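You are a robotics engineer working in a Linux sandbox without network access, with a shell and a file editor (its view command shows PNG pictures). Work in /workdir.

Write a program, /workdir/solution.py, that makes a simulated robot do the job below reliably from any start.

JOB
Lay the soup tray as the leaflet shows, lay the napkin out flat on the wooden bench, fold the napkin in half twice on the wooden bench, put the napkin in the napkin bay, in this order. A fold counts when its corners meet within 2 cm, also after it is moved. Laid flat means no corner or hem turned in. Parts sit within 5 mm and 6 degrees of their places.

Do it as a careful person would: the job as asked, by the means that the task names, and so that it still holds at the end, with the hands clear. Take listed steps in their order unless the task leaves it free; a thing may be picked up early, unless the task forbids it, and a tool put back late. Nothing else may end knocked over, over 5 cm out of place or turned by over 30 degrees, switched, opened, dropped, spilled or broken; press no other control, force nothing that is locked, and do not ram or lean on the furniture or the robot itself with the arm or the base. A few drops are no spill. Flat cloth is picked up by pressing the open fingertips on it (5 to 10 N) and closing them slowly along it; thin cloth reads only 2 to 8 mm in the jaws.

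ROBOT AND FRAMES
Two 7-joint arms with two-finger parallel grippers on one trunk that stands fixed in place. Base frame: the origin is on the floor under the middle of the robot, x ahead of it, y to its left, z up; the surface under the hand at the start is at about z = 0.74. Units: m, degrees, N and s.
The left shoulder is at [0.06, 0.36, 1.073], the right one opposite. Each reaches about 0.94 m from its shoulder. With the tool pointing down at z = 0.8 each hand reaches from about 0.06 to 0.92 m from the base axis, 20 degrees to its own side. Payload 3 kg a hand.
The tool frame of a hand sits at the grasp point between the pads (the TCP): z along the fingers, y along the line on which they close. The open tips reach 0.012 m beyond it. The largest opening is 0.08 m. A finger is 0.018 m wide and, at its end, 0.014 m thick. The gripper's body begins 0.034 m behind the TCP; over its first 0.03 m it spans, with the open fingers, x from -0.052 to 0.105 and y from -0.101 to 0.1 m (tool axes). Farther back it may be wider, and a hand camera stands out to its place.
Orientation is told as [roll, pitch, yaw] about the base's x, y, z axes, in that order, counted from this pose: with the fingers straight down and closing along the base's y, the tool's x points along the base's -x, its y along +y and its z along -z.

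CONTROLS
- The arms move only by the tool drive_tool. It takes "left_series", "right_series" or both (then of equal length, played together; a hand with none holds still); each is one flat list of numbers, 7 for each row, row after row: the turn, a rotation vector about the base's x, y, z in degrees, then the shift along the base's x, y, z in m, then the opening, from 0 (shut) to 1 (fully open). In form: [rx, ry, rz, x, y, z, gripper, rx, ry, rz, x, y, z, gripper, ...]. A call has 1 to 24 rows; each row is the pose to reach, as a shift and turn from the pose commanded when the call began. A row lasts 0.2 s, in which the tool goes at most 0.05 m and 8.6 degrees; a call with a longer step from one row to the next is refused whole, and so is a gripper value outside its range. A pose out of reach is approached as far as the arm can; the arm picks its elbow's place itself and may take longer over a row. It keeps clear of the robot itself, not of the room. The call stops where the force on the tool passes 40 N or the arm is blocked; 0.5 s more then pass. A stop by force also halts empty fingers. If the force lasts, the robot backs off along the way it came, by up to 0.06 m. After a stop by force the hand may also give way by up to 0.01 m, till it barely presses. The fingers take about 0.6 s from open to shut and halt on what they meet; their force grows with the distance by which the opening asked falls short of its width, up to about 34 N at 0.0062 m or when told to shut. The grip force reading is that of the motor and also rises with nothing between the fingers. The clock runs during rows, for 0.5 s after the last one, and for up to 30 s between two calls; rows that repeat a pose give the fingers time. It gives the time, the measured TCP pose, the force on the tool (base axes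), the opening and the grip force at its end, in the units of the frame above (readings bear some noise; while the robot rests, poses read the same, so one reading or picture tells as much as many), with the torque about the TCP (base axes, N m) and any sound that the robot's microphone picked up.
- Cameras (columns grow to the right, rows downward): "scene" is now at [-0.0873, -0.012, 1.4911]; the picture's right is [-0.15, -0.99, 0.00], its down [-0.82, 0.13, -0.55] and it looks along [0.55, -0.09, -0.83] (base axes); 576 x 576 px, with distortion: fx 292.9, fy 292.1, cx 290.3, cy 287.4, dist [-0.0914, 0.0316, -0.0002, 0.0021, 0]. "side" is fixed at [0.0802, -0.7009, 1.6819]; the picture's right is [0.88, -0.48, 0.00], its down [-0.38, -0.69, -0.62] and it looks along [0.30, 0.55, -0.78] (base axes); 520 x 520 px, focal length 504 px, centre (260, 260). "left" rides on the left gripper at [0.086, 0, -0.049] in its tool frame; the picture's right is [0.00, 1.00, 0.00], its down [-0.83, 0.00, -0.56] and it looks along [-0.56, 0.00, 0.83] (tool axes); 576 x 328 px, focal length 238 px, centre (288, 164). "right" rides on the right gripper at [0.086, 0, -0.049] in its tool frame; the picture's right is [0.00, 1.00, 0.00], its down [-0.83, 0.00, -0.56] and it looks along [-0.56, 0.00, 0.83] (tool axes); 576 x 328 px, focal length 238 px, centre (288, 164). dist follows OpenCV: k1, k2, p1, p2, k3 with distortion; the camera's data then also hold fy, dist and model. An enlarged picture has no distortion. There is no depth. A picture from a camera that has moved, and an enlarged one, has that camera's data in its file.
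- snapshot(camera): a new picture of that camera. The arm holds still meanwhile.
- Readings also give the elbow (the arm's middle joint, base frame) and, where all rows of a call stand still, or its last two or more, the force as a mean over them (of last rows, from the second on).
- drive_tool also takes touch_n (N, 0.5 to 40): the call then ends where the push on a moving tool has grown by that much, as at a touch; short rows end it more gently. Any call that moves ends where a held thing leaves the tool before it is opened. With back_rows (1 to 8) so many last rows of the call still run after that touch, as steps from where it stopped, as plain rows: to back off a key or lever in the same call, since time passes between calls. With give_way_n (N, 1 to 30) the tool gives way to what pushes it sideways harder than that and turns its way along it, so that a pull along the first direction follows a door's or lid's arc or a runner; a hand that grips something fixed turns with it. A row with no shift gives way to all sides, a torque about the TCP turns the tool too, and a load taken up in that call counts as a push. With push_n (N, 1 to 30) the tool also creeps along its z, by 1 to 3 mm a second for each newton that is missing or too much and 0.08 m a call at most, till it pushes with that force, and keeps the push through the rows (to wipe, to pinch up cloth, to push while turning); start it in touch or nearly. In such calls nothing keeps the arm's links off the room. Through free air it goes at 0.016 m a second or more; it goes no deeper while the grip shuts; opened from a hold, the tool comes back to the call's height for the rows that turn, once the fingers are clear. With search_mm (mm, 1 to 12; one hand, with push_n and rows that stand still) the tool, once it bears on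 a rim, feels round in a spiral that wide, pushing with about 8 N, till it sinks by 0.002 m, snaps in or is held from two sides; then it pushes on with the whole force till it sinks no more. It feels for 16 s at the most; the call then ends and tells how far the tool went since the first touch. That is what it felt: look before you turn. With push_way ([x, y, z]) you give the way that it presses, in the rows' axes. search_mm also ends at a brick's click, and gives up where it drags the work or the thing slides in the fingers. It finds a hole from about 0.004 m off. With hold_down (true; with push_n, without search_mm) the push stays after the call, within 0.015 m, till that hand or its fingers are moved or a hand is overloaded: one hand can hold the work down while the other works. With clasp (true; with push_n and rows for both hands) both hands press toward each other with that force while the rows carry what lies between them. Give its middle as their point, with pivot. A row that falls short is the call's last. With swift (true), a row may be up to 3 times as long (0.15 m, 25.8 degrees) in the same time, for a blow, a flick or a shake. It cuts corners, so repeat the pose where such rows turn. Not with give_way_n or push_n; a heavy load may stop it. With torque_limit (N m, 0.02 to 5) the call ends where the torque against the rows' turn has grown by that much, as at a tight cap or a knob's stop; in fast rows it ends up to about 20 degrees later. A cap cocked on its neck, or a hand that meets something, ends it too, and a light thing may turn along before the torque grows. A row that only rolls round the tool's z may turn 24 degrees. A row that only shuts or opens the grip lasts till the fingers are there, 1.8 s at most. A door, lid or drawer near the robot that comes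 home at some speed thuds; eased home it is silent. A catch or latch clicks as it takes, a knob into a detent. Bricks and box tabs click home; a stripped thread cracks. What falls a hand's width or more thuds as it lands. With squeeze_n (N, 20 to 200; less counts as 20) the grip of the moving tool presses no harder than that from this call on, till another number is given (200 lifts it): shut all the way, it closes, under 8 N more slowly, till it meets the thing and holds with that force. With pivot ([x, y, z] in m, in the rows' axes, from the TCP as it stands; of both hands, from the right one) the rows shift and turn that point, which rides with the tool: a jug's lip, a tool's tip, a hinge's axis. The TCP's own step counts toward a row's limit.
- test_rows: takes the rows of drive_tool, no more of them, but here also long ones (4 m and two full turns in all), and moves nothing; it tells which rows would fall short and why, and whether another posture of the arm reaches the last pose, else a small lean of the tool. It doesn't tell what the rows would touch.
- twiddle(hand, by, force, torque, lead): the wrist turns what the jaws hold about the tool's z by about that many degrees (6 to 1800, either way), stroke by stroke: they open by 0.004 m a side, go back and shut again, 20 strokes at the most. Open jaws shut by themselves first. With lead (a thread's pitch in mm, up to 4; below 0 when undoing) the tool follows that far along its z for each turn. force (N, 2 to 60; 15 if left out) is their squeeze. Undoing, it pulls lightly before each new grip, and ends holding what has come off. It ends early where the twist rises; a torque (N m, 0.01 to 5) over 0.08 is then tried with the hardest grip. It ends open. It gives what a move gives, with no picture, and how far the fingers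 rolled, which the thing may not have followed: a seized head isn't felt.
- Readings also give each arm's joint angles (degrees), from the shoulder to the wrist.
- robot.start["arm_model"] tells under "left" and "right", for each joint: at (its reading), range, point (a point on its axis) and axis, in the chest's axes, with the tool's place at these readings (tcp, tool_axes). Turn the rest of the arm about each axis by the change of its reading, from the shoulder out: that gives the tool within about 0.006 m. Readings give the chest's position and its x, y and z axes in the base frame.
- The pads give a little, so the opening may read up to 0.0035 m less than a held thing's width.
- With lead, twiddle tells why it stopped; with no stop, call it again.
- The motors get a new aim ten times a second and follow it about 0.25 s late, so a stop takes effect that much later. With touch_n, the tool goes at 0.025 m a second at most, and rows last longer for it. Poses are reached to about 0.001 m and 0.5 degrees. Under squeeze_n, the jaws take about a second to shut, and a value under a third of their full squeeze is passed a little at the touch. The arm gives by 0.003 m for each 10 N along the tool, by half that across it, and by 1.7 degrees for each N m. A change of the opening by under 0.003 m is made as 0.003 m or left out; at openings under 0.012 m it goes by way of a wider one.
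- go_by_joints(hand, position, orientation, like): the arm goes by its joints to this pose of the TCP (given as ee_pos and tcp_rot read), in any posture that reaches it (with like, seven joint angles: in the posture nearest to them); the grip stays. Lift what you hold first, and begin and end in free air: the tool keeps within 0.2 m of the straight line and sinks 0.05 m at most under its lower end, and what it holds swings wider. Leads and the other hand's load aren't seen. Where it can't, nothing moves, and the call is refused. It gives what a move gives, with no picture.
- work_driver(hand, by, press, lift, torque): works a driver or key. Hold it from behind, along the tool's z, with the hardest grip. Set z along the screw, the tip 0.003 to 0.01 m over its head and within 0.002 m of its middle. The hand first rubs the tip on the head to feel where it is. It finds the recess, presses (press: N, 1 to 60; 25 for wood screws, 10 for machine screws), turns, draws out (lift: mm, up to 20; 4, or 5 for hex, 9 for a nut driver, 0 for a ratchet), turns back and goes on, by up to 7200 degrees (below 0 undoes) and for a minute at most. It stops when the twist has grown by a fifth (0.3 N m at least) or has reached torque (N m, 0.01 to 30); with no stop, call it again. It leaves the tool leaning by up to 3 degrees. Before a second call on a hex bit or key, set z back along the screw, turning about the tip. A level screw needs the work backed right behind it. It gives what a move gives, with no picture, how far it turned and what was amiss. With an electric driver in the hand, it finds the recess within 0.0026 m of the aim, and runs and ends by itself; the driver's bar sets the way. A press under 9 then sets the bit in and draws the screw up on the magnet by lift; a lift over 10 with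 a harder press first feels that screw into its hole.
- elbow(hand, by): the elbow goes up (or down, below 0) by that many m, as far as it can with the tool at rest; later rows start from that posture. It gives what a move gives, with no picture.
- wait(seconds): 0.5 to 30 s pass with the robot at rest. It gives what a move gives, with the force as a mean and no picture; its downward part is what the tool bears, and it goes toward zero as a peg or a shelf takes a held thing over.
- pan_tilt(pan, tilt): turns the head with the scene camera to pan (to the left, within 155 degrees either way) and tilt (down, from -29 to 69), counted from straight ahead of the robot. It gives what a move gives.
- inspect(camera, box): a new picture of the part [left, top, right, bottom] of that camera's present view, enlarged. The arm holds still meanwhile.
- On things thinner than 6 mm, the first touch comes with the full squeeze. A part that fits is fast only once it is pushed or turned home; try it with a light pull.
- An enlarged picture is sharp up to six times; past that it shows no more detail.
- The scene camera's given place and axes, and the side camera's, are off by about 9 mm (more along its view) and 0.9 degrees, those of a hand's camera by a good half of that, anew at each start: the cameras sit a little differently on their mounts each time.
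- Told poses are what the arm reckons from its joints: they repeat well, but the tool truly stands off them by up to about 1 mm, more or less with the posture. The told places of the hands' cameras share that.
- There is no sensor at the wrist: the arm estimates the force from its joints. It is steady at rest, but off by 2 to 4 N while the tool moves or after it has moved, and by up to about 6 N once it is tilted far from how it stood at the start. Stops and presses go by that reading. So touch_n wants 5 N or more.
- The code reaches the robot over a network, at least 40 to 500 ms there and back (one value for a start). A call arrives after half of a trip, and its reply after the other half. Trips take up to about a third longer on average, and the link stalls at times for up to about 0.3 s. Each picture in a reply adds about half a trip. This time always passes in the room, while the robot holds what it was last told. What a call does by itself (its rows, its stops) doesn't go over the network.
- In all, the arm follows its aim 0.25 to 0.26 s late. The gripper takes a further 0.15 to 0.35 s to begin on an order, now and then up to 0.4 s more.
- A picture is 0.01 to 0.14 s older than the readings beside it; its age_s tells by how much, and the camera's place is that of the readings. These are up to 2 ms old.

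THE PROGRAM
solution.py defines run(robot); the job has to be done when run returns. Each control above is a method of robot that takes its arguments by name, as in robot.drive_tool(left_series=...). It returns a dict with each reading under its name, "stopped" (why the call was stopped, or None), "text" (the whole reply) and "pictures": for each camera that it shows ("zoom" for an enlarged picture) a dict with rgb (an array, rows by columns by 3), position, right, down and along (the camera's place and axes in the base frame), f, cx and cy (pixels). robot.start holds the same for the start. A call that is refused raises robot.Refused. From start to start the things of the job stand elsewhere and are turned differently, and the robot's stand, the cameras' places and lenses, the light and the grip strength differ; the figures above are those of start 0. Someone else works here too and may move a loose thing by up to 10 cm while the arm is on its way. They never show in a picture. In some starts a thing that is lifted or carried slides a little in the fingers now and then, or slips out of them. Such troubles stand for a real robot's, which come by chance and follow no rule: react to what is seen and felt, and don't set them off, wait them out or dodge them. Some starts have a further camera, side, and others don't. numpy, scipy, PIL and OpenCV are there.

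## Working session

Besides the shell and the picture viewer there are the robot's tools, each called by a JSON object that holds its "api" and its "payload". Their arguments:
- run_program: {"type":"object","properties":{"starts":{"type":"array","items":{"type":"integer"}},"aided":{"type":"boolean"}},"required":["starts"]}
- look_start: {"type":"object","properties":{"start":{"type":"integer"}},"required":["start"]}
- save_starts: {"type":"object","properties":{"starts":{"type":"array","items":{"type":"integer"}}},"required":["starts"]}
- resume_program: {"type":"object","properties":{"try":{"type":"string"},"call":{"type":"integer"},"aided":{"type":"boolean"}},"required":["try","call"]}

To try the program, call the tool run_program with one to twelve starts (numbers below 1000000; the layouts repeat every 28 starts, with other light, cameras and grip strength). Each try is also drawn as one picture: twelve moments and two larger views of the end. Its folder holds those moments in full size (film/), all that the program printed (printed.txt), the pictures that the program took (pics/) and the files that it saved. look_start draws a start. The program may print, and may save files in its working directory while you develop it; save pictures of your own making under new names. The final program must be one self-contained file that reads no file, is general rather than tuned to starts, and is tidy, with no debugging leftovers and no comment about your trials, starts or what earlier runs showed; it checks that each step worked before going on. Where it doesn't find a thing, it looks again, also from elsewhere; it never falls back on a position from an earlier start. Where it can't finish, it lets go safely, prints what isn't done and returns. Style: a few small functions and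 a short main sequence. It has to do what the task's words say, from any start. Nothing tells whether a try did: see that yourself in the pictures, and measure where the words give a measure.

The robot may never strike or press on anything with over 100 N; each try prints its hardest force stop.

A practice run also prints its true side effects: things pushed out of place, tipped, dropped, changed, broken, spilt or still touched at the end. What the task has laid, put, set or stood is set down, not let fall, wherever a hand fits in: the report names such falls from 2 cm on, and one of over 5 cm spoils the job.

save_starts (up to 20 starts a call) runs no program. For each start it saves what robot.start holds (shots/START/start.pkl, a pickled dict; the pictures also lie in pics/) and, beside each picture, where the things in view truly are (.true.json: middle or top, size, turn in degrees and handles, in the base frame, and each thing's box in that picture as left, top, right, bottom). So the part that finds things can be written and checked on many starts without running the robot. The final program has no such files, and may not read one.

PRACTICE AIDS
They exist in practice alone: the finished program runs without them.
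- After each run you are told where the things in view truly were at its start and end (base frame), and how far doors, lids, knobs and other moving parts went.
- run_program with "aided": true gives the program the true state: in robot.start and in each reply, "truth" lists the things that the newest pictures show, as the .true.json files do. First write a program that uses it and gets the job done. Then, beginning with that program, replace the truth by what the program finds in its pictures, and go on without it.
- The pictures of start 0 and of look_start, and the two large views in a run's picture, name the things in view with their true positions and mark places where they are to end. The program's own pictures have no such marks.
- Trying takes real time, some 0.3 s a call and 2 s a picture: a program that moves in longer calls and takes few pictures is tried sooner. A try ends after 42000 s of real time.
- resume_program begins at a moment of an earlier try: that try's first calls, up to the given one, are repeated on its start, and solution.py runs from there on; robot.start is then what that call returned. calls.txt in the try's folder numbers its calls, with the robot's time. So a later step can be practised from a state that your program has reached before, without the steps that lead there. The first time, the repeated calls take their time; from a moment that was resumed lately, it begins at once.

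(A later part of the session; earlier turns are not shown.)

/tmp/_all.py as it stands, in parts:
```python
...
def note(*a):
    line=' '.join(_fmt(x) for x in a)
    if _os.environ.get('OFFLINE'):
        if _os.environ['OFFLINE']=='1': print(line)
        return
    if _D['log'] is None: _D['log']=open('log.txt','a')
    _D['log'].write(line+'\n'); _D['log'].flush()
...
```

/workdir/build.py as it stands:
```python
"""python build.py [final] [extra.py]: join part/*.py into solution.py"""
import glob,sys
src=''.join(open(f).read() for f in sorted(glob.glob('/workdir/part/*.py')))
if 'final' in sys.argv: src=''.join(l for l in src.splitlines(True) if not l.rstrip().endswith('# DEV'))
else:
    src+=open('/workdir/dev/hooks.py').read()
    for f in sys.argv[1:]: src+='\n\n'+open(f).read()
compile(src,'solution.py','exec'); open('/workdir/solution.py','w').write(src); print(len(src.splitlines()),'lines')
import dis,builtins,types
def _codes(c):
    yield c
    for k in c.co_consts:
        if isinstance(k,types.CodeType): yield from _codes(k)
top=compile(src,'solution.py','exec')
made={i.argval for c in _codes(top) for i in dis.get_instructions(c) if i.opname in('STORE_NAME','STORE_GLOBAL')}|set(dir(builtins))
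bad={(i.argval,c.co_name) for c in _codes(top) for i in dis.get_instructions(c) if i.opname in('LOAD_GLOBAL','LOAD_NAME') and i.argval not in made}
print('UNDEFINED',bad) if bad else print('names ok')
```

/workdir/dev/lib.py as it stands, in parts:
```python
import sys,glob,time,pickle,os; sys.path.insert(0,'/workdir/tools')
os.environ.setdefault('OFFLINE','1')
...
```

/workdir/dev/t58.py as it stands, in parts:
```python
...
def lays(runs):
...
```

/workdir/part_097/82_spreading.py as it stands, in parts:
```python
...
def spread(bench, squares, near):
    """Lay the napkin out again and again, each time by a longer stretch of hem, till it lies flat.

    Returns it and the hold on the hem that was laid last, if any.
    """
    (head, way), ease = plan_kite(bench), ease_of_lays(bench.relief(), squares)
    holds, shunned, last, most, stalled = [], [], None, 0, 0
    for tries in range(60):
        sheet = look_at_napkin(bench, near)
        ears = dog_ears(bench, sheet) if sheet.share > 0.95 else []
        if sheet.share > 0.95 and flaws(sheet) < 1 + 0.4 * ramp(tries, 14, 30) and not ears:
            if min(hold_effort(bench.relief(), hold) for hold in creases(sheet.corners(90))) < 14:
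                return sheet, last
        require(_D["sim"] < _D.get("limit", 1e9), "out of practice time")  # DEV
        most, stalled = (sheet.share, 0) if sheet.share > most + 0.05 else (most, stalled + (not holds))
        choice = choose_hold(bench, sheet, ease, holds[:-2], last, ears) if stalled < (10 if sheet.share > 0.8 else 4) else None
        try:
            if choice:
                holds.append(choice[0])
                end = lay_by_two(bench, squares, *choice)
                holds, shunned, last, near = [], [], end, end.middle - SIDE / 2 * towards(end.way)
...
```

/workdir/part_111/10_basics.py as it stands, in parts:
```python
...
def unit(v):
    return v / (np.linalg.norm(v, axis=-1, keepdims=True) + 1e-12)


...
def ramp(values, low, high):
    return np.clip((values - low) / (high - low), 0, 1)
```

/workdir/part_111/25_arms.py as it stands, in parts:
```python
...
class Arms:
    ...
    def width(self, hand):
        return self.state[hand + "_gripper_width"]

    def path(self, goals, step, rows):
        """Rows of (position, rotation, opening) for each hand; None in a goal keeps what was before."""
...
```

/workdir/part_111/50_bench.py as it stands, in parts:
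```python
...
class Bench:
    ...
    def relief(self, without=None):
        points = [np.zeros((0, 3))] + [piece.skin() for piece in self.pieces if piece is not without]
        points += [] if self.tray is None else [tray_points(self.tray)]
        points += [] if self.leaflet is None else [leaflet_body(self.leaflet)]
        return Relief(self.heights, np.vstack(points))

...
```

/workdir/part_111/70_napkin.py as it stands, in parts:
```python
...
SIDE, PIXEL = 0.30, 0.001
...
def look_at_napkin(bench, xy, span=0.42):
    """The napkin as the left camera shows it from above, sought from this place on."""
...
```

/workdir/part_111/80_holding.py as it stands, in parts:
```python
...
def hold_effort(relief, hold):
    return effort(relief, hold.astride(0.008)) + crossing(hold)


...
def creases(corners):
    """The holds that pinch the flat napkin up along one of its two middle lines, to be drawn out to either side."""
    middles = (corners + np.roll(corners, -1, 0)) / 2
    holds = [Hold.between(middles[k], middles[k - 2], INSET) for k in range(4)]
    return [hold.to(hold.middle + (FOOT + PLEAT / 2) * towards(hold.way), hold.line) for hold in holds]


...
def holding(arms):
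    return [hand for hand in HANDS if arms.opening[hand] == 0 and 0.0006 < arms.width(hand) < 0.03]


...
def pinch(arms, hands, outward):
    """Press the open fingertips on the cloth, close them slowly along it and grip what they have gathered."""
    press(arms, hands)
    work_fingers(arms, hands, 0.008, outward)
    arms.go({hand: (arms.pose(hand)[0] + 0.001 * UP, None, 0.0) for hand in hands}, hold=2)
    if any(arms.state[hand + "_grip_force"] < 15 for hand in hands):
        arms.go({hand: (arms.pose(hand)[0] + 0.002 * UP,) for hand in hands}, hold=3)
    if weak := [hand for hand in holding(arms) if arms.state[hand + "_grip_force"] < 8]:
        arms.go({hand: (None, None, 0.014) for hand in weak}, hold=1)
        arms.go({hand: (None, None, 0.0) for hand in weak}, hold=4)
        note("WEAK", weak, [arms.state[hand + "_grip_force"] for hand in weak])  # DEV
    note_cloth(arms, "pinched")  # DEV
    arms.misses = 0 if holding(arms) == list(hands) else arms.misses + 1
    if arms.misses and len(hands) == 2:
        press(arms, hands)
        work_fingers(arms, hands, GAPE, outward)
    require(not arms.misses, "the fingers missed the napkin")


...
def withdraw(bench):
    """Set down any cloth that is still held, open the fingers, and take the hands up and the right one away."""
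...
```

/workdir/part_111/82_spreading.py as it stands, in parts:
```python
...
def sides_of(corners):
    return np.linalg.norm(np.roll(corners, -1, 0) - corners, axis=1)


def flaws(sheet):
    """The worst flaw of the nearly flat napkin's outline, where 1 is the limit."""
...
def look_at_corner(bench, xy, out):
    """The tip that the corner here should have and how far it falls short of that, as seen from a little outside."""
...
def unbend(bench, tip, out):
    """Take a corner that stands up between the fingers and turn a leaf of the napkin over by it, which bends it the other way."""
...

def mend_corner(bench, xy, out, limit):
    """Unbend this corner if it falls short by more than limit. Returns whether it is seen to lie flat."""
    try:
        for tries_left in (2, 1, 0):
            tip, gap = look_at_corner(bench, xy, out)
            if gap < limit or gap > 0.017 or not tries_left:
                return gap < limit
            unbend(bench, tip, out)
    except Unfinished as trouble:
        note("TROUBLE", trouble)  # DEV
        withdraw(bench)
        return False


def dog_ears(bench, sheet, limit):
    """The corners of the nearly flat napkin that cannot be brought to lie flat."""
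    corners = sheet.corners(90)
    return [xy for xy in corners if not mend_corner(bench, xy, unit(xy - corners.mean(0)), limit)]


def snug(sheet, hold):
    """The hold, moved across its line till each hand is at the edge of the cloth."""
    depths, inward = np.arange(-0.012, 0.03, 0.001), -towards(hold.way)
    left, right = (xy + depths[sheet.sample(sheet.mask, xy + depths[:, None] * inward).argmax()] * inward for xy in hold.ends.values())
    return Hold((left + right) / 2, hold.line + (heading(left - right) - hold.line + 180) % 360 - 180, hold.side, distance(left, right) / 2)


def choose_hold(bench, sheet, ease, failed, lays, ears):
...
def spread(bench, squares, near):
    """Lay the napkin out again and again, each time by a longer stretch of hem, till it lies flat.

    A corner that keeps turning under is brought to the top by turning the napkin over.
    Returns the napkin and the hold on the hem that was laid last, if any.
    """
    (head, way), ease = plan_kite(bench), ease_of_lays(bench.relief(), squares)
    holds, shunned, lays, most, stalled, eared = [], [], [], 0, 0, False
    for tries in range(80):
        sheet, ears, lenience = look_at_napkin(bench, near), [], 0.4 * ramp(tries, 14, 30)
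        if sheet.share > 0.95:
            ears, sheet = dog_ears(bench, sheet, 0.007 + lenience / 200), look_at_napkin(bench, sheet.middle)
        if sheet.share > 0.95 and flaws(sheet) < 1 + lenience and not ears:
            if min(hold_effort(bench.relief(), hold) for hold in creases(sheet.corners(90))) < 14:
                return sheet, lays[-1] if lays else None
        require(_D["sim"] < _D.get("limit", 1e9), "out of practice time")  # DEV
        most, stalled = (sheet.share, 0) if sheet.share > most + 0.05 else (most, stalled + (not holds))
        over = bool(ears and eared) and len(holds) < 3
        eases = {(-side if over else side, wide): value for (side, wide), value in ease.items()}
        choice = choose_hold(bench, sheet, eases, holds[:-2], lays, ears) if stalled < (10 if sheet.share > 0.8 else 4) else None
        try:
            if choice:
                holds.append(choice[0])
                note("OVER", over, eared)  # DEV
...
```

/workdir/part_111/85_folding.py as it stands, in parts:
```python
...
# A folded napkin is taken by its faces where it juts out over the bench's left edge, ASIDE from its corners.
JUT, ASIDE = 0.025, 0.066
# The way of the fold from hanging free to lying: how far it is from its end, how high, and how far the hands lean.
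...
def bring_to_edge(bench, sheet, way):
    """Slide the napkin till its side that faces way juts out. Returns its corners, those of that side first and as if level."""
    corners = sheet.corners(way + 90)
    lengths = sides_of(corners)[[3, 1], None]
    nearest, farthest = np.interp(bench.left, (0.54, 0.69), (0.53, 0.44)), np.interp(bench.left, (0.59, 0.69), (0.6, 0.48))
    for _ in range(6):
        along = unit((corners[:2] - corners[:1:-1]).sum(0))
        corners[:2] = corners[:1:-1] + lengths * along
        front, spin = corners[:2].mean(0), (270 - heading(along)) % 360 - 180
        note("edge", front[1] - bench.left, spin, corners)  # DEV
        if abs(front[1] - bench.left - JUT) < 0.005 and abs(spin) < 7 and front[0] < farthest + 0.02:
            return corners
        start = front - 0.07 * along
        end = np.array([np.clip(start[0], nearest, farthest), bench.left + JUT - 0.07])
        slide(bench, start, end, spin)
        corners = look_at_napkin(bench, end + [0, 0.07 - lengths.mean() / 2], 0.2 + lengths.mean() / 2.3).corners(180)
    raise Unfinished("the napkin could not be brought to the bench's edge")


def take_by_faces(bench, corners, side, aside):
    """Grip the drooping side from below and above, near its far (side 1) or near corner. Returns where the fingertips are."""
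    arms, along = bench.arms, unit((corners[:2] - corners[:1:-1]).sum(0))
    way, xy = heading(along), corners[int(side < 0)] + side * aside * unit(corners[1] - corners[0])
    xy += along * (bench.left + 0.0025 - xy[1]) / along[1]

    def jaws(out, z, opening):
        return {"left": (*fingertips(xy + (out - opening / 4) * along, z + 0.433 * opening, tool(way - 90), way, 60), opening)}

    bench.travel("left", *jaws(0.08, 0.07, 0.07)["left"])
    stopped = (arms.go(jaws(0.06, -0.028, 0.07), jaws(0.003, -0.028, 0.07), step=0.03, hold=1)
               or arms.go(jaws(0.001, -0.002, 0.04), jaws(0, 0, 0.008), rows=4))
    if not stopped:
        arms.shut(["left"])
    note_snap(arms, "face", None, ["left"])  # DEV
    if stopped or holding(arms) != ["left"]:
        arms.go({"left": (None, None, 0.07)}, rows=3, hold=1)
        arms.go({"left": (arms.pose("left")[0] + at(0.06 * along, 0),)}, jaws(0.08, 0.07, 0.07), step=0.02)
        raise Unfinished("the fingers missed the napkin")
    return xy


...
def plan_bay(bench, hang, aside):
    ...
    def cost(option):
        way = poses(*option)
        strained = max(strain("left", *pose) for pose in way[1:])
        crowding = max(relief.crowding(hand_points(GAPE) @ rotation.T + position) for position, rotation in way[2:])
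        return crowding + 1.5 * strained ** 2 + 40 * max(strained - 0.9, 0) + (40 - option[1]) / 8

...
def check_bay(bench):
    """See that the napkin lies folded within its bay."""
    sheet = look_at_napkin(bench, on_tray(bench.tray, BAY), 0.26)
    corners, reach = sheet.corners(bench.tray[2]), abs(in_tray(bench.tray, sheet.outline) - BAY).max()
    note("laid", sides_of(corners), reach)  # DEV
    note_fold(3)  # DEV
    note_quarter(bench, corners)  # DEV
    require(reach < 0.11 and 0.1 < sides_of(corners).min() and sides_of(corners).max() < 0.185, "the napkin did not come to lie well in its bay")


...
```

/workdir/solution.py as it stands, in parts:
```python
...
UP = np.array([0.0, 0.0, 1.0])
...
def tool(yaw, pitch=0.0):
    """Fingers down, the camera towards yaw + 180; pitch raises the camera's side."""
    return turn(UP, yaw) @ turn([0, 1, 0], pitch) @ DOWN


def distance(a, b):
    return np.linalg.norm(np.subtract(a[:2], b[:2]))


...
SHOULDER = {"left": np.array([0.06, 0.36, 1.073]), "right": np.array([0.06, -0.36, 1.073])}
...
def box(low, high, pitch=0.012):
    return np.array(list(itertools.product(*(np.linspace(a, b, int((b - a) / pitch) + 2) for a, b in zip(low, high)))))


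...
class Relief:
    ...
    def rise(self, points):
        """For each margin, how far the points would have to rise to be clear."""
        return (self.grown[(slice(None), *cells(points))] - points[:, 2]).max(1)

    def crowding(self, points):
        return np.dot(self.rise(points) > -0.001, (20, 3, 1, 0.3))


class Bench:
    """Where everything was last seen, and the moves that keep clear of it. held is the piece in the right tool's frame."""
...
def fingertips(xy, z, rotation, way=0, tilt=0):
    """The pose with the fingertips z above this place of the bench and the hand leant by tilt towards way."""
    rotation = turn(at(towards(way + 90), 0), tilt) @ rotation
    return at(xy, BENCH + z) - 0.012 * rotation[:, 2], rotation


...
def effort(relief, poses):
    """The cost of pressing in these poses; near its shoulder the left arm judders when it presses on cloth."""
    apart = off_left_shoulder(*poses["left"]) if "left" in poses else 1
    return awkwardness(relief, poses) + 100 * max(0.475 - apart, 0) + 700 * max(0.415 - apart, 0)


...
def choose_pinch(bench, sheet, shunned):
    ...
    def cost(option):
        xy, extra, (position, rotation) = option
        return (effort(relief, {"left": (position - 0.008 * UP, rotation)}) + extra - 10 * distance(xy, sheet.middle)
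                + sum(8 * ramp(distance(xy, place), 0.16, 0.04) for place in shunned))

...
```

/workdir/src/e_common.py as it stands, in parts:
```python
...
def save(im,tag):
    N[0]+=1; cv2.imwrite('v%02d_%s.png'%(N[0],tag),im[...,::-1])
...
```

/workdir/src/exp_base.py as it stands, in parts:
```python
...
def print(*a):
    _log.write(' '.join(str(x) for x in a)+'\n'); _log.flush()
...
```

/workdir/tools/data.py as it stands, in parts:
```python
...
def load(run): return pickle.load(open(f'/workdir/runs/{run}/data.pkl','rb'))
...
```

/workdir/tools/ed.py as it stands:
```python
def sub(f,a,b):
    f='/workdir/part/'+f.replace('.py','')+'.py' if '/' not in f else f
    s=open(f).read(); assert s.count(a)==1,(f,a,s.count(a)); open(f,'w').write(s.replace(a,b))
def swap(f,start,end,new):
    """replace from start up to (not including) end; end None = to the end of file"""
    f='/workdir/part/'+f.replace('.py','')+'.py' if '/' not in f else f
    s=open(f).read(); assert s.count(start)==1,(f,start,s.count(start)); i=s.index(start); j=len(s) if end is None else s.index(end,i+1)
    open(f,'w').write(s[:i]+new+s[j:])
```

```bash
cd /workdir && python - <<'E'
import sys; sys.path.insert(0,'/workdir/tools')
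from ed import *
swap('82_spreading','def mend_corner(','def snug(','''def mend_corner(bench, xy, out, limit):
    """Unbend this corner if it falls short by more than limit. Returns where it ends if it is seen to lie flat, else None."""
    try:
        for tries_left in (2, 1, 0):
            tip, gap = look_at_corner(bench, xy, out)
            if gap < limit or gap > 0.017 or not tries_left:
                return tip - gap * out if gap < limit else None
            unbend(bench, tip, out)
    except Unfinished as trouble:
        note("TROUBLE", trouble)  # DEV
        withdraw(bench)


def examine(bench, sheet, lenience):
    """Mend the nearly flat napkin's corners. Returns the napkin, the corners that stay turned in, and whether it is fit to be folded."""
    corners = sheet.corners(90)
    tips = [mend_corner(bench, xy, unit(xy - corners.mean(0)), 0.007 + lenience / 200) for xy in corners]
    sheet, ears = look_at_napkin(bench, sheet.middle), [xy for xy, tip in zip(corners, tips) if tip is None]
    if ears or sheet.share < 0.95:
        return sheet, ears, False
    slack = max(SIDE - sides_of(tips).min(), SIDE * 2 ** 0.5 - min(map(distance, tips[:2], tips[2:])))
    note("slack", slack, sides_of(tips), lenience)  # DEV
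    is_in_reach = min(hold_effort(bench.relief(), hold) for hold in creases(sheet.corners(90))) < 14
    return sheet, ears, is_in_reach and flaws(sheet) < 1 + lenience and slack < 0.0062 + lenience / 80


''')
sub('82_spreading','''        sheet, ears, lenience = look_at_napkin(bench, near), [], 0.4 * ramp(tries, 14, 30)
        if sheet.share > 0.95:
            ears, sheet = dog_ears(bench, sheet, 0.007 + lenience / 200), look_at_napkin(bench, sheet.middle)
        if sheet.share > 0.95 and flaws(sheet) < 1 + lenience and not ears:
            if min(hold_effort(bench.relief(), hold) for hold in creases(sheet.corners(90))) < 14:
                return sheet, lays[-1] if lays else None
''','''        sheet = look_at_napkin(bench, near)
        sheet, ears, is_flat = examine(bench, sheet, 0.4 * ramp(tries, 14, 30)) if sheet.share > 0.95 else (sheet, [], False)
        if is_flat:
            return sheet, lays[-1] if lays else None
''')
sub('85_folding','JUT, ASIDE = 0.025, 0.066','JUT, ASIDE = 0.023, 0.063')
sub('85_folding','abs(front[1] - bench.left - JUT) < 0.005','abs(front[1] - bench.left - JUT) < 0.004')
sub('85_folding','''    if stopped or holding(arms) != ["left"]:''','''    if stopped or holding(arms) != ["left"] or arms.width("left") > 0.0045:''')
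sub('85_folding','"the fingers missed the napkin"','"the fingers missed the napkin or crumpled it"')
sub('85_folding','(40 - option[1]) / 8','(40 - option[1]) / 5')
sub('85_folding','reach < 0.11 and 0.1 < sides_of(corners).min() and sides_of(corners).max() < 0.185','reach < 0.11 and 0.09 < sides_of(corners).min() and sides_of(corners).max() < 0.19')
E
grep -n "def shut" -A14 part/25_arms.py; grep -n "dog_ears\|mend_corner" dev/*.py tools/*.py | head; grep -h "^laid" runs/10[13]_start*/log.txt | cut -c1-100; grep -n "TROUBLE the hands cannot" -B12 runs/103_start33/log.txt | cut -c1-220 | head -30
```

```text
130:    def shut(self, hands):
131-        """Shut the fingers till they grip with their full force."""
132-        for _ in range(4):
133-            if not self.go({hand: (None, None, 0.0) for hand in hands}, hold=2) and all(
134-                    self.state[hand + "_grip_force"] > 15 for hand in hands):
135-                return
136-
137-    def is_at(self, hand, position, rotation):
138-        here, turned = self.pose(hand)
139-        return np.linalg.norm(here - position) < 0.008 and Rot.from_matrix(turned @ rotation.T).magnitude() < 0.06
140-
141-    def repose(self, hand, position, rotation):
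142-        """Go by the joints, through free air, into the arm's natural posture for this pose."""
143-        yaw, middle, _ = yaw_and_lean(hand, position, rotation)
144-        side = 1 if hand == "right" else -1
laid [0.1682 0.1531 0.1513 0.1302] 0.08834
laid [0.1241 0.163 0.1547 0.149] 0.08682
laid [0.1061 0.1657 0.1183 0.1517] 0.08951
laid [0.1205 0.1674 0.1304 0.1524] 0.08565
laid [0.1697 0.1599 0.1523 0.1263] 0.08597
laid [0.1674 0.0937 0.1496 0.0934] 0.08529
laid [0.1602 0.1568 0.1557 0.1292] 0.09307
laid [0.1775 0.1384 0.143 0.1169] 0.08785
laid [0.1676 0.1436 0.1509 0.1112] 0.08971
laid [0.1159 0.1665 0.1266 0.1473] 0.08969
laid [0.1143 0.1747 0.1336 0.1523] 0.08893
laid [0.1827 0.1413 0.1415 0.1046] 0.09104
laid [0.1768 0.1338 0.1477 0.1161] 0.08878
laid [0.122 0.1662 0.1548 0.149] 0.09012
laid [0.159 0.1546 0.1547 0.1086] 0.0873
laid [0.1561 0.1596 0.1582 0.1207] 0.09055
laid [0.171 0.1331 0.1429 0.1088] 0.09514
33-ends ((([0.5999 0.2239] 50 -1 0.09) 14.47))
34-ends ((([0.6124 0.2364] 50 -1 0.139) 15.09))
35-ends ((([0.4136 0.4602] 40 1 0.09) 22.56))
36-ends ((([0.4136 0.4602] 40 1 0.139) 13.7))
37-  go t=62.6 r=78   (l [0.7143 0.3898 1.049] [-0.1 4.2 -0.2] err 0.7 [-0.2 1.3 -2.2] 0.0801 0)
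38-  view 11 left [3.8 22.6 -7.6 90.2 2.8 71.7 -4.6]
39- sheet v11 share 0.340 whole 1 [0.8123 0.3536] NAP open 0.34 top 0.790 d [78, 75, 204, 138, 109, 211] K [[763, 317, 741], [714, 378, 742], [771, 426, 744], [888, 259, 741]]
40-choice 0.04 None 1
41-by one 2.123 ([0.8725 0.2867] 0.6)
42-  go t=66.0 r=82   (l [0.8703 0.2878 0.91] [0.1 -12.1 -5] err 0.9 [-1.2 1.1 -2.6] 0.0399 0.1)
43-repose left [0.87 0.2869 0.91] (7.4 54.1 -3.7 62.6 3.5 51.5 -1.3)
44-  go t=68.3 r=84 stopped in row 3 (left hand): the force on the tool passed its limit at 62 N (the readings are from after the stop); the commanded pose is now the measured one  (l [0.8695 0.2874 0.8629] [-0.2 -11.6 -
45:TROUBLE the hands cannot get to the napkin
```

```bash
cd /workdir && sed -n 44p runs/103_start33/log.txt | cut -c150-420; sed -n 46,56p runs/103_start33/log.txt | cut -c1-260; grep -h "passed its limit" runs/103_start39/log.txt | cut -c1-420; cat part/25_arms.py | sed -n 1,128p
```

```text
ose is now the measured one  (l [0.8695 0.2874 0.8629] [-0.2 -11.6 -5] err 95.2 [-1 2.5 -0.3] 0.0399 0)
  go t=71.2 r=86   (l [0.7262 0.3534 1.048] [0.1 3.7 -0.1] err 1 [-1.2 1.7 -1.2] 0.0801 0.1)
  view 12 left [5.2 24.2 -5.7 87.8 2.3 71.8 -0.9]
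 sheet v12 share 0.338 whole 1 [0.8119 0.355] NAP open 0.34 top 0.790 d [78, 75, 204, 138, 109, 211] K [[763, 317, 741], [714, 378, 742], [771, 426, 744], [888, 259, 741]]
choice 0.04 None 1
by one 3.328 ([0.7908 0.4265] 4)
  go t=73.9 r=89   (l [0.7913 0.4266 0.9106] [-0.1 0.3 5.4] err 0.8 [-1.3 0.4 -0.5] 0.0399 0)
repose left [0.7908 0.4265 0.91] (-4.1 43.2 -1.5 78.3 1.3 58.8 -0.5)
  go t=76.9 r=91   (l [0.7905 0.4262 0.7674] [0.1 -0.1 5.1] err 0.7 [-0.8 0.2 -1.4] 0.0399 0.1)
  go t=78.7 r=94  {'push_n': 7, 'push_way': [0, 0, -1]} (l [0.7907 0.4259 0.754] [0.2 -0.1 5.1] err 13.4 [0 2 3.1] 0.0399 0)
  go t=80.1 r=97  {'push_n': 9, 'push_way': [0, 0, -1]} (l [0.7914 0.4262 0.7539] [0.2 -0.3 5.1] err 0.8 [-1.4 1.2 7] 0.0399 0)
  go t=88.0 r=119  {'push_n': 9, 'push_way': [0, 0, -1]} (l [0.7924 0.4275 0.7538] [0.4 -0.7 5] err 1.6 [-1.9 1 7.3] 0.0111 14.6)
  go t=1165.9 r=2659 stopped in row 1 (left hand): the force on the tool passed its limit at 48 N (the readings are from after the stop); the commanded pose is now the measured one {'push_n': 9, 'push_way': [0, 0, -1]} (l [0.4249 0.5153 0.7562] [-0.1 -8.1 -106.9] err 0.6 [1 2.3 -0.7] 0.0456 0.1) (r [0.3769 0.3571 0.7548] [-0.1 -8.2 73.6] err 0.3 [0.3 0.5 -0.3] 0.0465 0)


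# ---------------------------------------------------------------- the arms

SHOULDER = {"left": np.array([0.06, 0.36, 1.073]), "right": np.array([0.06, -0.36, 1.073])}
LENS, SIGHT = np.array([0.086, 0.0, -0.049]), unit(np.array([-0.56, 0.0, 0.83]))
FULLY_OPEN = 0.08


def box(low, high, pitch=0.012):
    return np.array(list(itertools.product(*(np.linspace(a, b, int((b - a) / pitch) + 2) for a, b in zip(low, high)))))


BODY = np.vstack([box((-0.021, -0.102, -0.036), (0.021, 0.102, -0.035)), box((-0.02, -0.1, -0.105), (0.02, 0.1, -0.06), 0.04),
                  box((-0.053, -0.017, -0.08), (-0.03, 0.017, -0.035), 0.02), box((0.07, -0.016, -0.07), (0.104, 0.016, -0.042), 0.02),
                  box((-0.045, -0.045, -0.15), (0.045, 0.045, -0.11), 0.05), box((-0.08, -0.08, -0.24), (0.08, 0.08, -0.17), 0.08)])
FINGER = np.vstack([box((-0.009, 0, -0.008), (0.009, 0.014, 0.012), 0.007), box((-0.01, 0.008, -0.035), (0.01, 0.026, -0.024), 0.01)])


def fingers(opening):
    return [(FINGER + [0, opening / 2, 0]) * [1, side, 1] for side in (-1, 1)]


def hand_points(opening):
    return np.vstack([BODY, *fingers(opening)])


def yaw_and_lean(hand, position, rotation):
    """The tool's yaw, taken within the range of the arm's last joint, that range's middle, and the tool's lean."""
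    lean = swing(-UP, rotation[:, 2])
    middle = heading(position - 0.2 * rotation[:, 2] - SHOULDER[hand]) + (45 if hand == "right" else -45)
    yaw = middle + (heading(-(lean.T @ rotation)[:, 0]) - middle + 180) % 360 - 180
    return yaw, middle, Rot.from_matrix(lean).as_rotvec()


def stretch(hand, position, rotation):
    """How near the elbow is to fully bent or fully straight: 0 is easy, from 1 on the pose is out of reach."""
    wrist = position - 0.207 * rotation[:, 2] - SHOULDER[hand]
    along = wrist @ rotation[:, 2]
    span = np.hypot(along, np.linalg.norm(wrist - along * rotation[:, 2]) - 0.088)
    return max(0, (0.29 - span) / 0.06, (span - 0.64) / 0.065)


def strain(hand, position, rotation):
    """The same for the elbow and the last joint together."""
    yaw, middle, _ = yaw_and_lean(hand, position, rotation)
    return max(stretch(hand, position, rotation), (abs(yaw - middle) - 100) / 45)


def eased(hand, position, rotation):
    """The pose, leant towards or away from the shoulder as far as it takes to bring it well within reach."""
    across = np.cross(UP, position - SHOULDER[hand])
    for lean in sorted(range(-40, 41, 2), key=abs):
        if stretch(hand, position, turn(across, lean) @ rotation) < 0.75:
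            return position, turn(across, lean) @ rotation
    return position, rotation


def between(hand, start, end, shares):
    """Poses on the way from start to end, turning the way round that the last joint allows."""
    (yaw0, _, lean0), (yaw1, _, lean1) = yaw_and_lean(hand, *start[:2]), yaw_and_lean(hand, *end[:2])
    return [(start[0] + s * (end[0] - start[0]),
             Rot.from_rotvec(lean0 + s * (lean1 - lean0)).as_matrix() @ tool(yaw0 + s * (yaw1 - yaw0))) for s in shares]


def viewpoint(target, span, yaw, slant, spin=0):
    """The tool's pose from which its camera looks at target, slant degrees off straight down and turned about its sight by spin."""
    rotation = turn(at(towards(yaw + 90), 0), -slant) @ tool(yaw + spin, 34)
    return target - rotation @ (span * SIGHT + LENS), rotation


def as_rows(origin, way):
    """The numbers for drive_tool that lead from the origin's pose through these (position, rotation, opening)."""
    return [float(value) for position, rotation, opening in way for value in (
        *Rot.from_matrix(rotation @ origin[1].T).as_rotvec(degrees=True), *(position - origin[0]), np.clip(opening / FULLY_OPEN, 0, 1))]


class Arms:
    """The robot, its latest readings and what has been learnt of its hand cameras."""

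    def __init__(self, robot):
        self.robot, self.state, self.misses = robot, dict(robot.start), 0
        self.opening = {hand: FULLY_OPEN for hand in HANDS}
        self.mount = {hand: np.zeros(6) for hand in HANDS}
        self.wood = {hand: np.array([0.22, 0.35]) for hand in HANDS}

    def pose(self, hand):
        rotation = Rot.from_euler("xyz", self.state[hand + "_tcp_rot"], degrees=True).as_matrix() @ DOWN
        return np.array(self.state[hand + "_ee_pos"]), rotation

    def width(self, hand):
        return self.state[hand + "_gripper_width"]

    def path(self, goals, step, rows):
        """Rows of (position, rotation, opening) for each hand; None in a goal keeps what was before."""
        now = {hand: (*self.pose(hand), self.opening[hand]) for hand in goals[0]}
        path = {hand: [] for hand in now}
        for goal in goals:
            ends = {hand: tuple(a if b is None else b for a, b in itertools.zip_longest(now[hand], goal[hand])) for hand in now}
            count = rows
            for hand in now:
                sweep = [Rot.from_matrix(r) for _, r in between(hand, now[hand], ends[hand], np.linspace(0, 1, 7))]
                degrees = 6 * max(np.degrees((a.inv() * b).magnitude()) for a, b in zip(sweep, sweep[1:]))
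                count = max(count, int(degrees / 8) + 1, int(np.linalg.norm(ends[hand][0] - now[hand][0]) / step) + 1)
            shares = np.arange(1, count + 1) / count
            for hand in now:
                openings = now[hand][2] + shares * (ends[hand][2] - now[hand][2])
                path[hand] += [(*p, o) for p, o in zip(between(hand, now[hand], ends[hand], shares), openings)]
            now = ends
        return path

    def go(self, *goals, step=0.045, rows=1, hold=0, **options):
        """Drive through the goals, each {hand: (position, rotation, opening)}. Returns why it stopped, or None."""
        path = {hand: way + way[-1:] * hold for hand, way in self.path(goals, step, rows).items()}
        origin = {hand: self.pose(hand) for hand in path}
        for first in range(0, len(next(iter(path.values()))), 24):
            series = {}
            for hand, way in path.items():
                part = way[first:first + 24]
                series[hand + "_series"] = as_rows(origin[hand], part)
                origin[hand], self.opening[hand] = part[-1][:2], part[-1][2]
            self.state.update(self.robot.drive_tool(**series, **options))
            note_move(self, path, origin, options)  # DEV
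            if self.state["stopped"]:
                return self.state["stopped"]
            if "push_n" not in options and not all(self.is_at(hand, *origin[hand]) for hand in path):
                return "fell short"
        return None
```

```bash
cd /workdir && python - <<'E'
import json,glob,pickle
for f in glob.glob('shots/5/pics/*scene*.true.json')[:1]:
    for t in json.load(open(f)) if isinstance(json.load(open(f)),list) else json.load(open(f)).get('things',[]):
        if 'leaf' in t['name'] or 'napkin' in t['name'] or 'bench' in t['name']: print({k:t[k] for k in t if k!='box'})
print(pickle.load(open('runs/103_start33/bench.pkl','rb')))
E
ls runs/103_start33 | head -20; grep -n "class Relief" -A48 part/50_bench.py; grep -n "def relief" -A22 part/50_bench.py
```

```text
{'name': 'napkin', 'centre': [0.798, 0.344, 0.754], 'corners': [[0.704, 0.313, 0.741], [0.888, 0.259, 0.741], [0.912, 0.388, 0.753], [0.785, 0.461, 0.746]], 'top_z': 0.79, 'own_corners': [[0.763, 0.317, 0.741], [0.714, 0.378, 0.742], [0.771, 0.426, 0.744], [0.888, 0.259, 0.741]], 'lies_open': 0.34}
{'name': 'wooden bench', 'top': [0.63, -0.1, 0.74], 'size': [1.36, 0.78], 'yaw': -90.0}
{'name': 'napkin bay', 'top': [0.381, -0.03, 0.746], 'size': [0.19, 0.19], 'yaw': -95.0}
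{'name': 'tray leaflet', 'centre': [0.706, -0.007, 0.873], 'size': [0.42, 0.193, 0.265], 'yaw': -91.0, 'tilt': 0, 'foot_top_z': [0.74, 1.005]}
{'tray': array([ 4.22026052e-01, -9.57541792e-02,  2.64726402e+02]), 'leaflet': array([ 0.61 , -0.006,  0.   ]), 'front': np.float64(0.22999999999999998), 'left': np.float64(0.5902966664748728), 'mount': {'left': array([-0.00345983,  0.00103987, -0.00161391,  0.00398921, -0.00442509,
       -0.01055376]), 'right': array([-0.0105011 , -0.00225036, -0.00600968,  0.00235322, -0.00358582,
       -0.01094135])}, 'wood': {'left': array([0.25003361, 0.34667425]), 'right': array([0.30935101, 0.39180049])}}
bench.pkl
calls.txt
film
film.png
log.txt
pics
printed.txt
s001_in_bay_l.jpg
s002_in_bay_l.jpg
solution.py
view001.pkl
view002.pkl
view003.pkl
view004.pkl
view005.pkl
view006.pkl
view007.pkl
view008.pkl
view009.pkl
view010.pkl
39:class Relief:
40-    """The height of what stands on the bench, cell by cell, grown sideways by each of the margins."""
41-
42-    def __init__(self, ground_heights, points):
43-        heights = ground_heights.copy()
44-        np.maximum.at(heights, cells(points), points[:, 2])
45-        self.grown = np.array([cv2.dilate(heights, disc(margin)) for margin in MARGINS])
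46-
47-    def rise(self, points):
48-        """For each margin, how far the points would have to rise to be clear."""
49-        return (self.grown[(slice(None), *cells(points))] - points[:, 2]).max(1)
50-
51-    def crowding(self, points):
52-        return np.dot(self.rise(points) > -0.001, (20, 3, 1, 0.3))
53-
54-
55-class Bench:
56-    """Where everything was last seen, and the moves that keep clear of it. held is the piece in the right tool's frame."""
57-
58-    def __init__(self, arms):
59-        self.arms, self.tray, self.leaflet, self.held, self.front, self.left = arms, None, None, None, None, None
60-        self.pieces, self.vacated = [], []
61-        self.heights = np.full(CELLS, BENCH, np.float32)
62-        for shoulder in SHOULDER.values():
63-            cv2.circle(self.heights, tuple(int(k) for k in cells(shoulder)[::-1]), int(0.11 / CELL), 1.15, -1)
64-
65-    def relief(self, without=None):
66-        points = [np.zeros((0, 3))] + [piece.skin() for piece in self.pieces if piece is not without]
67-        points += [] if self.tray is None else [tray_points(self.tray)]
68-        points += [] if self.leaflet is None else [leaflet_body(self.leaflet)]
69-        return Relief(self.heights, np.vstack(points))
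70-
71-    def room(self, xy):
72-        """Whether a piece can stand here, as far as the bench's edges, the leaflet and the clutter go."""
73-        ahead, across = in_tray(self.leaflet, xy)
74-        on_bench = xy[0] > self.front + 0.012 and xy[1] < self.left - 0.012
75-        return on_bench and self.heights[cells(xy)] < BENCH + 0.02 and not (-0.005 < ahead < 0.25 and abs(across) < 0.21)
76-
77-    def is_on_tray(self, xy):
78-        return np.all(abs(in_tray(self.tray, xy)) < [0.16, 0.145])
79-
80-    def levels(self, xy):
81-        """The heights of what a piece may stand on here."""
82-        return (FLOOR,) if self.is_on_tray(xy) else (BENCH, BENCH + 0.01)
83-
84-    def route(self, hand, position, rotation):
85-        """Poses that lead up, across at the lowest safe height, and down to this pose."""
86-        relief, start = self.relief(), self.arms.pose(hand)
87-        solid = np.vstack([hand_points(self.arms.width(hand))] + ([self.held.skin()] if self.held and hand == "right" else []))
65:    def relief(self, without=None):
66-        points = [np.zeros((0, 3))] + [piece.skin() for piece in self.pieces if piece is not without]
67-        points += [] if self.tray is None else [tray_points(self.tray)]
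68-        points += [] if self.leaflet is None else [leaflet_body(self.leaflet)]
69-        return Relief(self.heights, np.vstack(points))
70-
71-    def room(self, xy):
72-        """Whether a piece can stand here, as far as the bench's edges, the leaflet and the clutter go."""
73-        ahead, across = in_tray(self.leaflet, xy)
74-        on_bench = xy[0] > self.front + 0.012 and xy[1] < self.left - 0.012
75-        return on_bench and self.heights[cells(xy)] < BENCH + 0.02 and not (-0.005 < ahead < 0.25 and abs(across) < 0.21)
76-
77-    def is_on_tray(self, xy):
78-        return np.all(abs(in_tray(self.tray, xy)) < [0.16, 0.145])
79-
80-    def levels(self, xy):
81-        """The heights of what a piece may stand on here."""
82-        return (FLOOR,) if self.is_on_tray(xy) else (BENCH, BENCH + 0.01)
83-
84-    def route(self, hand, position, rotation):
85-        """Poses that lead up, across at the lowest safe height, and down to this pose."""
86-        relief, start = self.relief(), self.arms.pose(hand)
87-        solid = np.vstack([hand_points(self.arms.width(hand))] + ([self.held.skin()] if self.held and hand == "right" else []))
```

```bash
cd /workdir && grep -n "def leaflet_body" -B2 -A8 part/*.py | cut -c1-220; grep -n "MARGINS" part/50_bench.py | head -2; ls shots/5/pics | head -12; python - <<'E'
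from PIL import Image
import glob
fs=[f for f in sorted(glob.glob('shots/5/pics/*.png')) if 'side' in f or 'scene' in f or 'left' in f]
ims=[Image.open(f) for f in fs]
W=sum(i.width for i in ims); im=Image.new('RGB',(W,576)); x=0
for i in ims: im.paste(i,(x,0)); x+=i.width
im.save('view/a.png'); print(fs)
E
```

```text
part/50_bench.py-25-
part/50_bench.py-26-
part/50_bench.py:27:def leaflet_body(leaflet):
part/50_bench.py-28-    """The leaflet's sloping face and the prop behind it."""
part/50_bench.py-29-    across, up, _ = box((-0.21, 0, 0), (0.21, 0.4, 0), 0.005).T
part/50_bench.py-30-    points = leaflet_points(leaflet[None], across, up)[0]
part/50_bench.py-31-    return np.c_[points[:, :2], np.minimum(points[:, 2], BENCH + 0.267)]
part/50_bench.py-32-
part/50_bench.py-33-
part/50_bench.py-34-def moved_with(piece, before, after):
part/50_bench.py-35-    """The piece after the tray under it has gone from one pose to the other."""
6:MARGINS = (0.004, 0.007, 0.011, 0.018)
45:        self.grown = np.array([cv2.dilate(heights, disc(margin)) for margin in MARGINS])
000_left.json
000_left.png
000_left.true.json
000_right.json
000_right.png
000_right.true.json
000_scene.json
000_scene.png
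000_scene.true.json
000_side.json
000_side.png
000_side.true.json
['shots/5/pics/000_left.png', 'shots/5/pics/000_scene.png', 'shots/5/pics/000_side.png']
```

View /workdir/view/a.png

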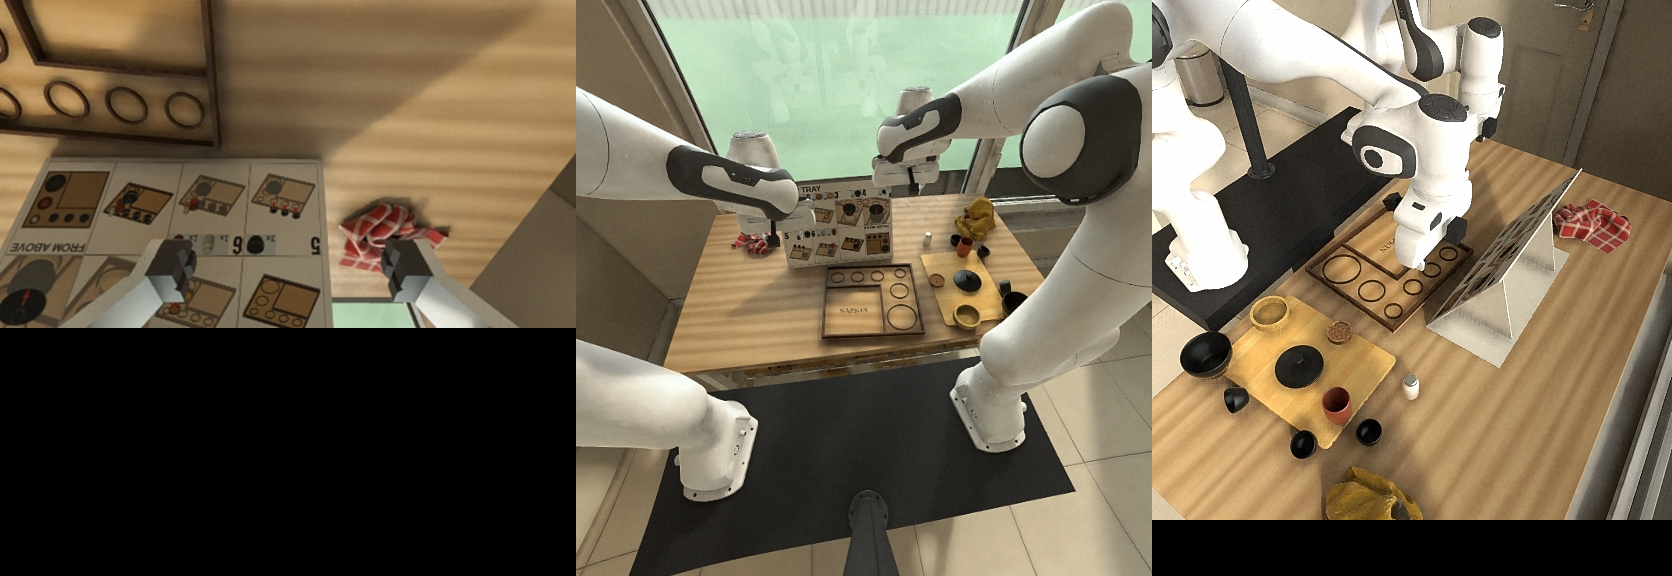

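```bash
cd /workdir && python - <<'E'
import sys; sys.path.insert(0,'/workdir/tools')
from ed import *
sub('25_arms','''def yaw_and_lean(''','''def wrist_points(hand, position, rotation):
    """The underside of the wrist's housing, which stands out to the side of the forearm."""
    wrist = position - 0.207 * rotation[:, 2]
    across = unit(np.cross(UP, wrist - SHOULDER[hand]))
    return wrist + box((0.05, -0.13, 0.06), (0.19, 0.13, 0.06), 0.03) @ np.array([np.cross(across, rotation[:, 2]), across, -UP])


def yaw_and_lean(''')
sub('82_spreading','''        return (effort(relief, {"left": (position - 0.008 * UP, rotation)}) + extra - 10 * distance(xy, sheet.middle)
                + sum(8 * ramp(distance(xy, place), 0.16, 0.04) for place in shunned))''','''        return (effort(relief, {"left": (position - 0.008 * UP, rotation)}) + relief.crowding(wrist_points("left", position, rotation))
                + extra - 10 * distance(xy, sheet.middle) + sum(8 * ramp(distance(xy, place), 0.16, 0.04) for place in shunned))''')
E
python build.py dev/cloth_run.py && python - <<'E'
import sys,pickle,numpy as np
sys.path.insert(0,'/workdir')
import solution as S
b=pickle.load(open('/workdir/runs/103_start33/bench.pkl','rb'))
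bench=S.Bench(None); bench.tray=b['tray']; bench.leaflet=b['leaflet']
r=bench.relief()
for xy,lean in (((0.87,0.287),-12),((0.79,0.426),0),((0.8,0.35),0),((0.76,0.32),0),((0.8,0.33),0),((0.85,0.36),-12)):
  for z in (0.016,0.11,0.14):
    p=S.fingertips(np.array(xy),z,S.tool(-5,lean)); w=S.wrist_points('left',*p)
    print(xy,z,w.min(0).round(3),w.max(0).round(3),r.crowding(w),r.rise(w)[0].round(3))
E
```

```text
2304 lines
names ok
(0.87, 0.287) 0.016 [0.628 0.166 0.871] [0.788 0.437 0.9  ] 24.3 0.107
(0.87, 0.287) 0.11 [0.628 0.166 0.965] [0.788 0.437 0.994] 24.3 0.013
(0.87, 0.287) 0.14 [0.628 0.166 0.995] [0.788 0.437 1.024] 0.0 -0.017
(0.79, 0.426) 0.016 [0.589 0.279 0.915] [0.752 0.551 0.915] 0.0 -0.175
(0.79, 0.426) 0.11 [0.589 0.279 1.009] [0.752 0.551 1.009] 0.0 -0.269
(0.79, 0.426) 0.14 [0.589 0.279 1.039] [0.752 0.551 1.039] 0.0 -0.299
(0.8, 0.35) 0.016 [0.608 0.221 0.915] [0.752 0.483 0.915] 0.3 -0.175
(0.8, 0.35) 0.11 [0.608 0.221 1.009] [0.752 0.483 1.009] 0.0 -0.269
(0.8, 0.35) 0.14 [0.608 0.221 1.039] [0.752 0.483 1.039] 0.0 -0.299
(0.76, 0.32) 0.016 [0.563 0.193 0.915] [0.717 0.461 0.915] 4.3 -0.002
(0.76, 0.32) 0.11 [0.563 0.193 1.009] [0.717 0.461 1.009] 0.0 -0.096
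(0.76, 0.32) 0.14 [0.563 0.193 1.039] [0.717 0.461 1.039] 0.0 -0.126
(0.8, 0.33) 0.016 [0.605 0.202 0.915] [0.755 0.468 0.915] 24.3 0.076
(0.8, 0.33) 0.11 [0.605 0.202 1.009] [0.755 0.468 1.009] 0.0 -0.018
(0.8, 0.33) 0.14 [0.605 0.202 1.039] [0.755 0.468 1.039] 0.0 -0.048
(0.85, 0.36) 0.016 [0.618 0.233 0.871] [0.756 0.494 0.9  ] 0.0 -0.131
(0.85, 0.36) 0.11 [0.618 0.233 0.965] [0.756 0.494 0.994] 0.0 -0.225
(0.85, 0.36) 0.14 [0.618 0.233 0.995] [0.756 0.494 1.024] 0.0 -0.255
```

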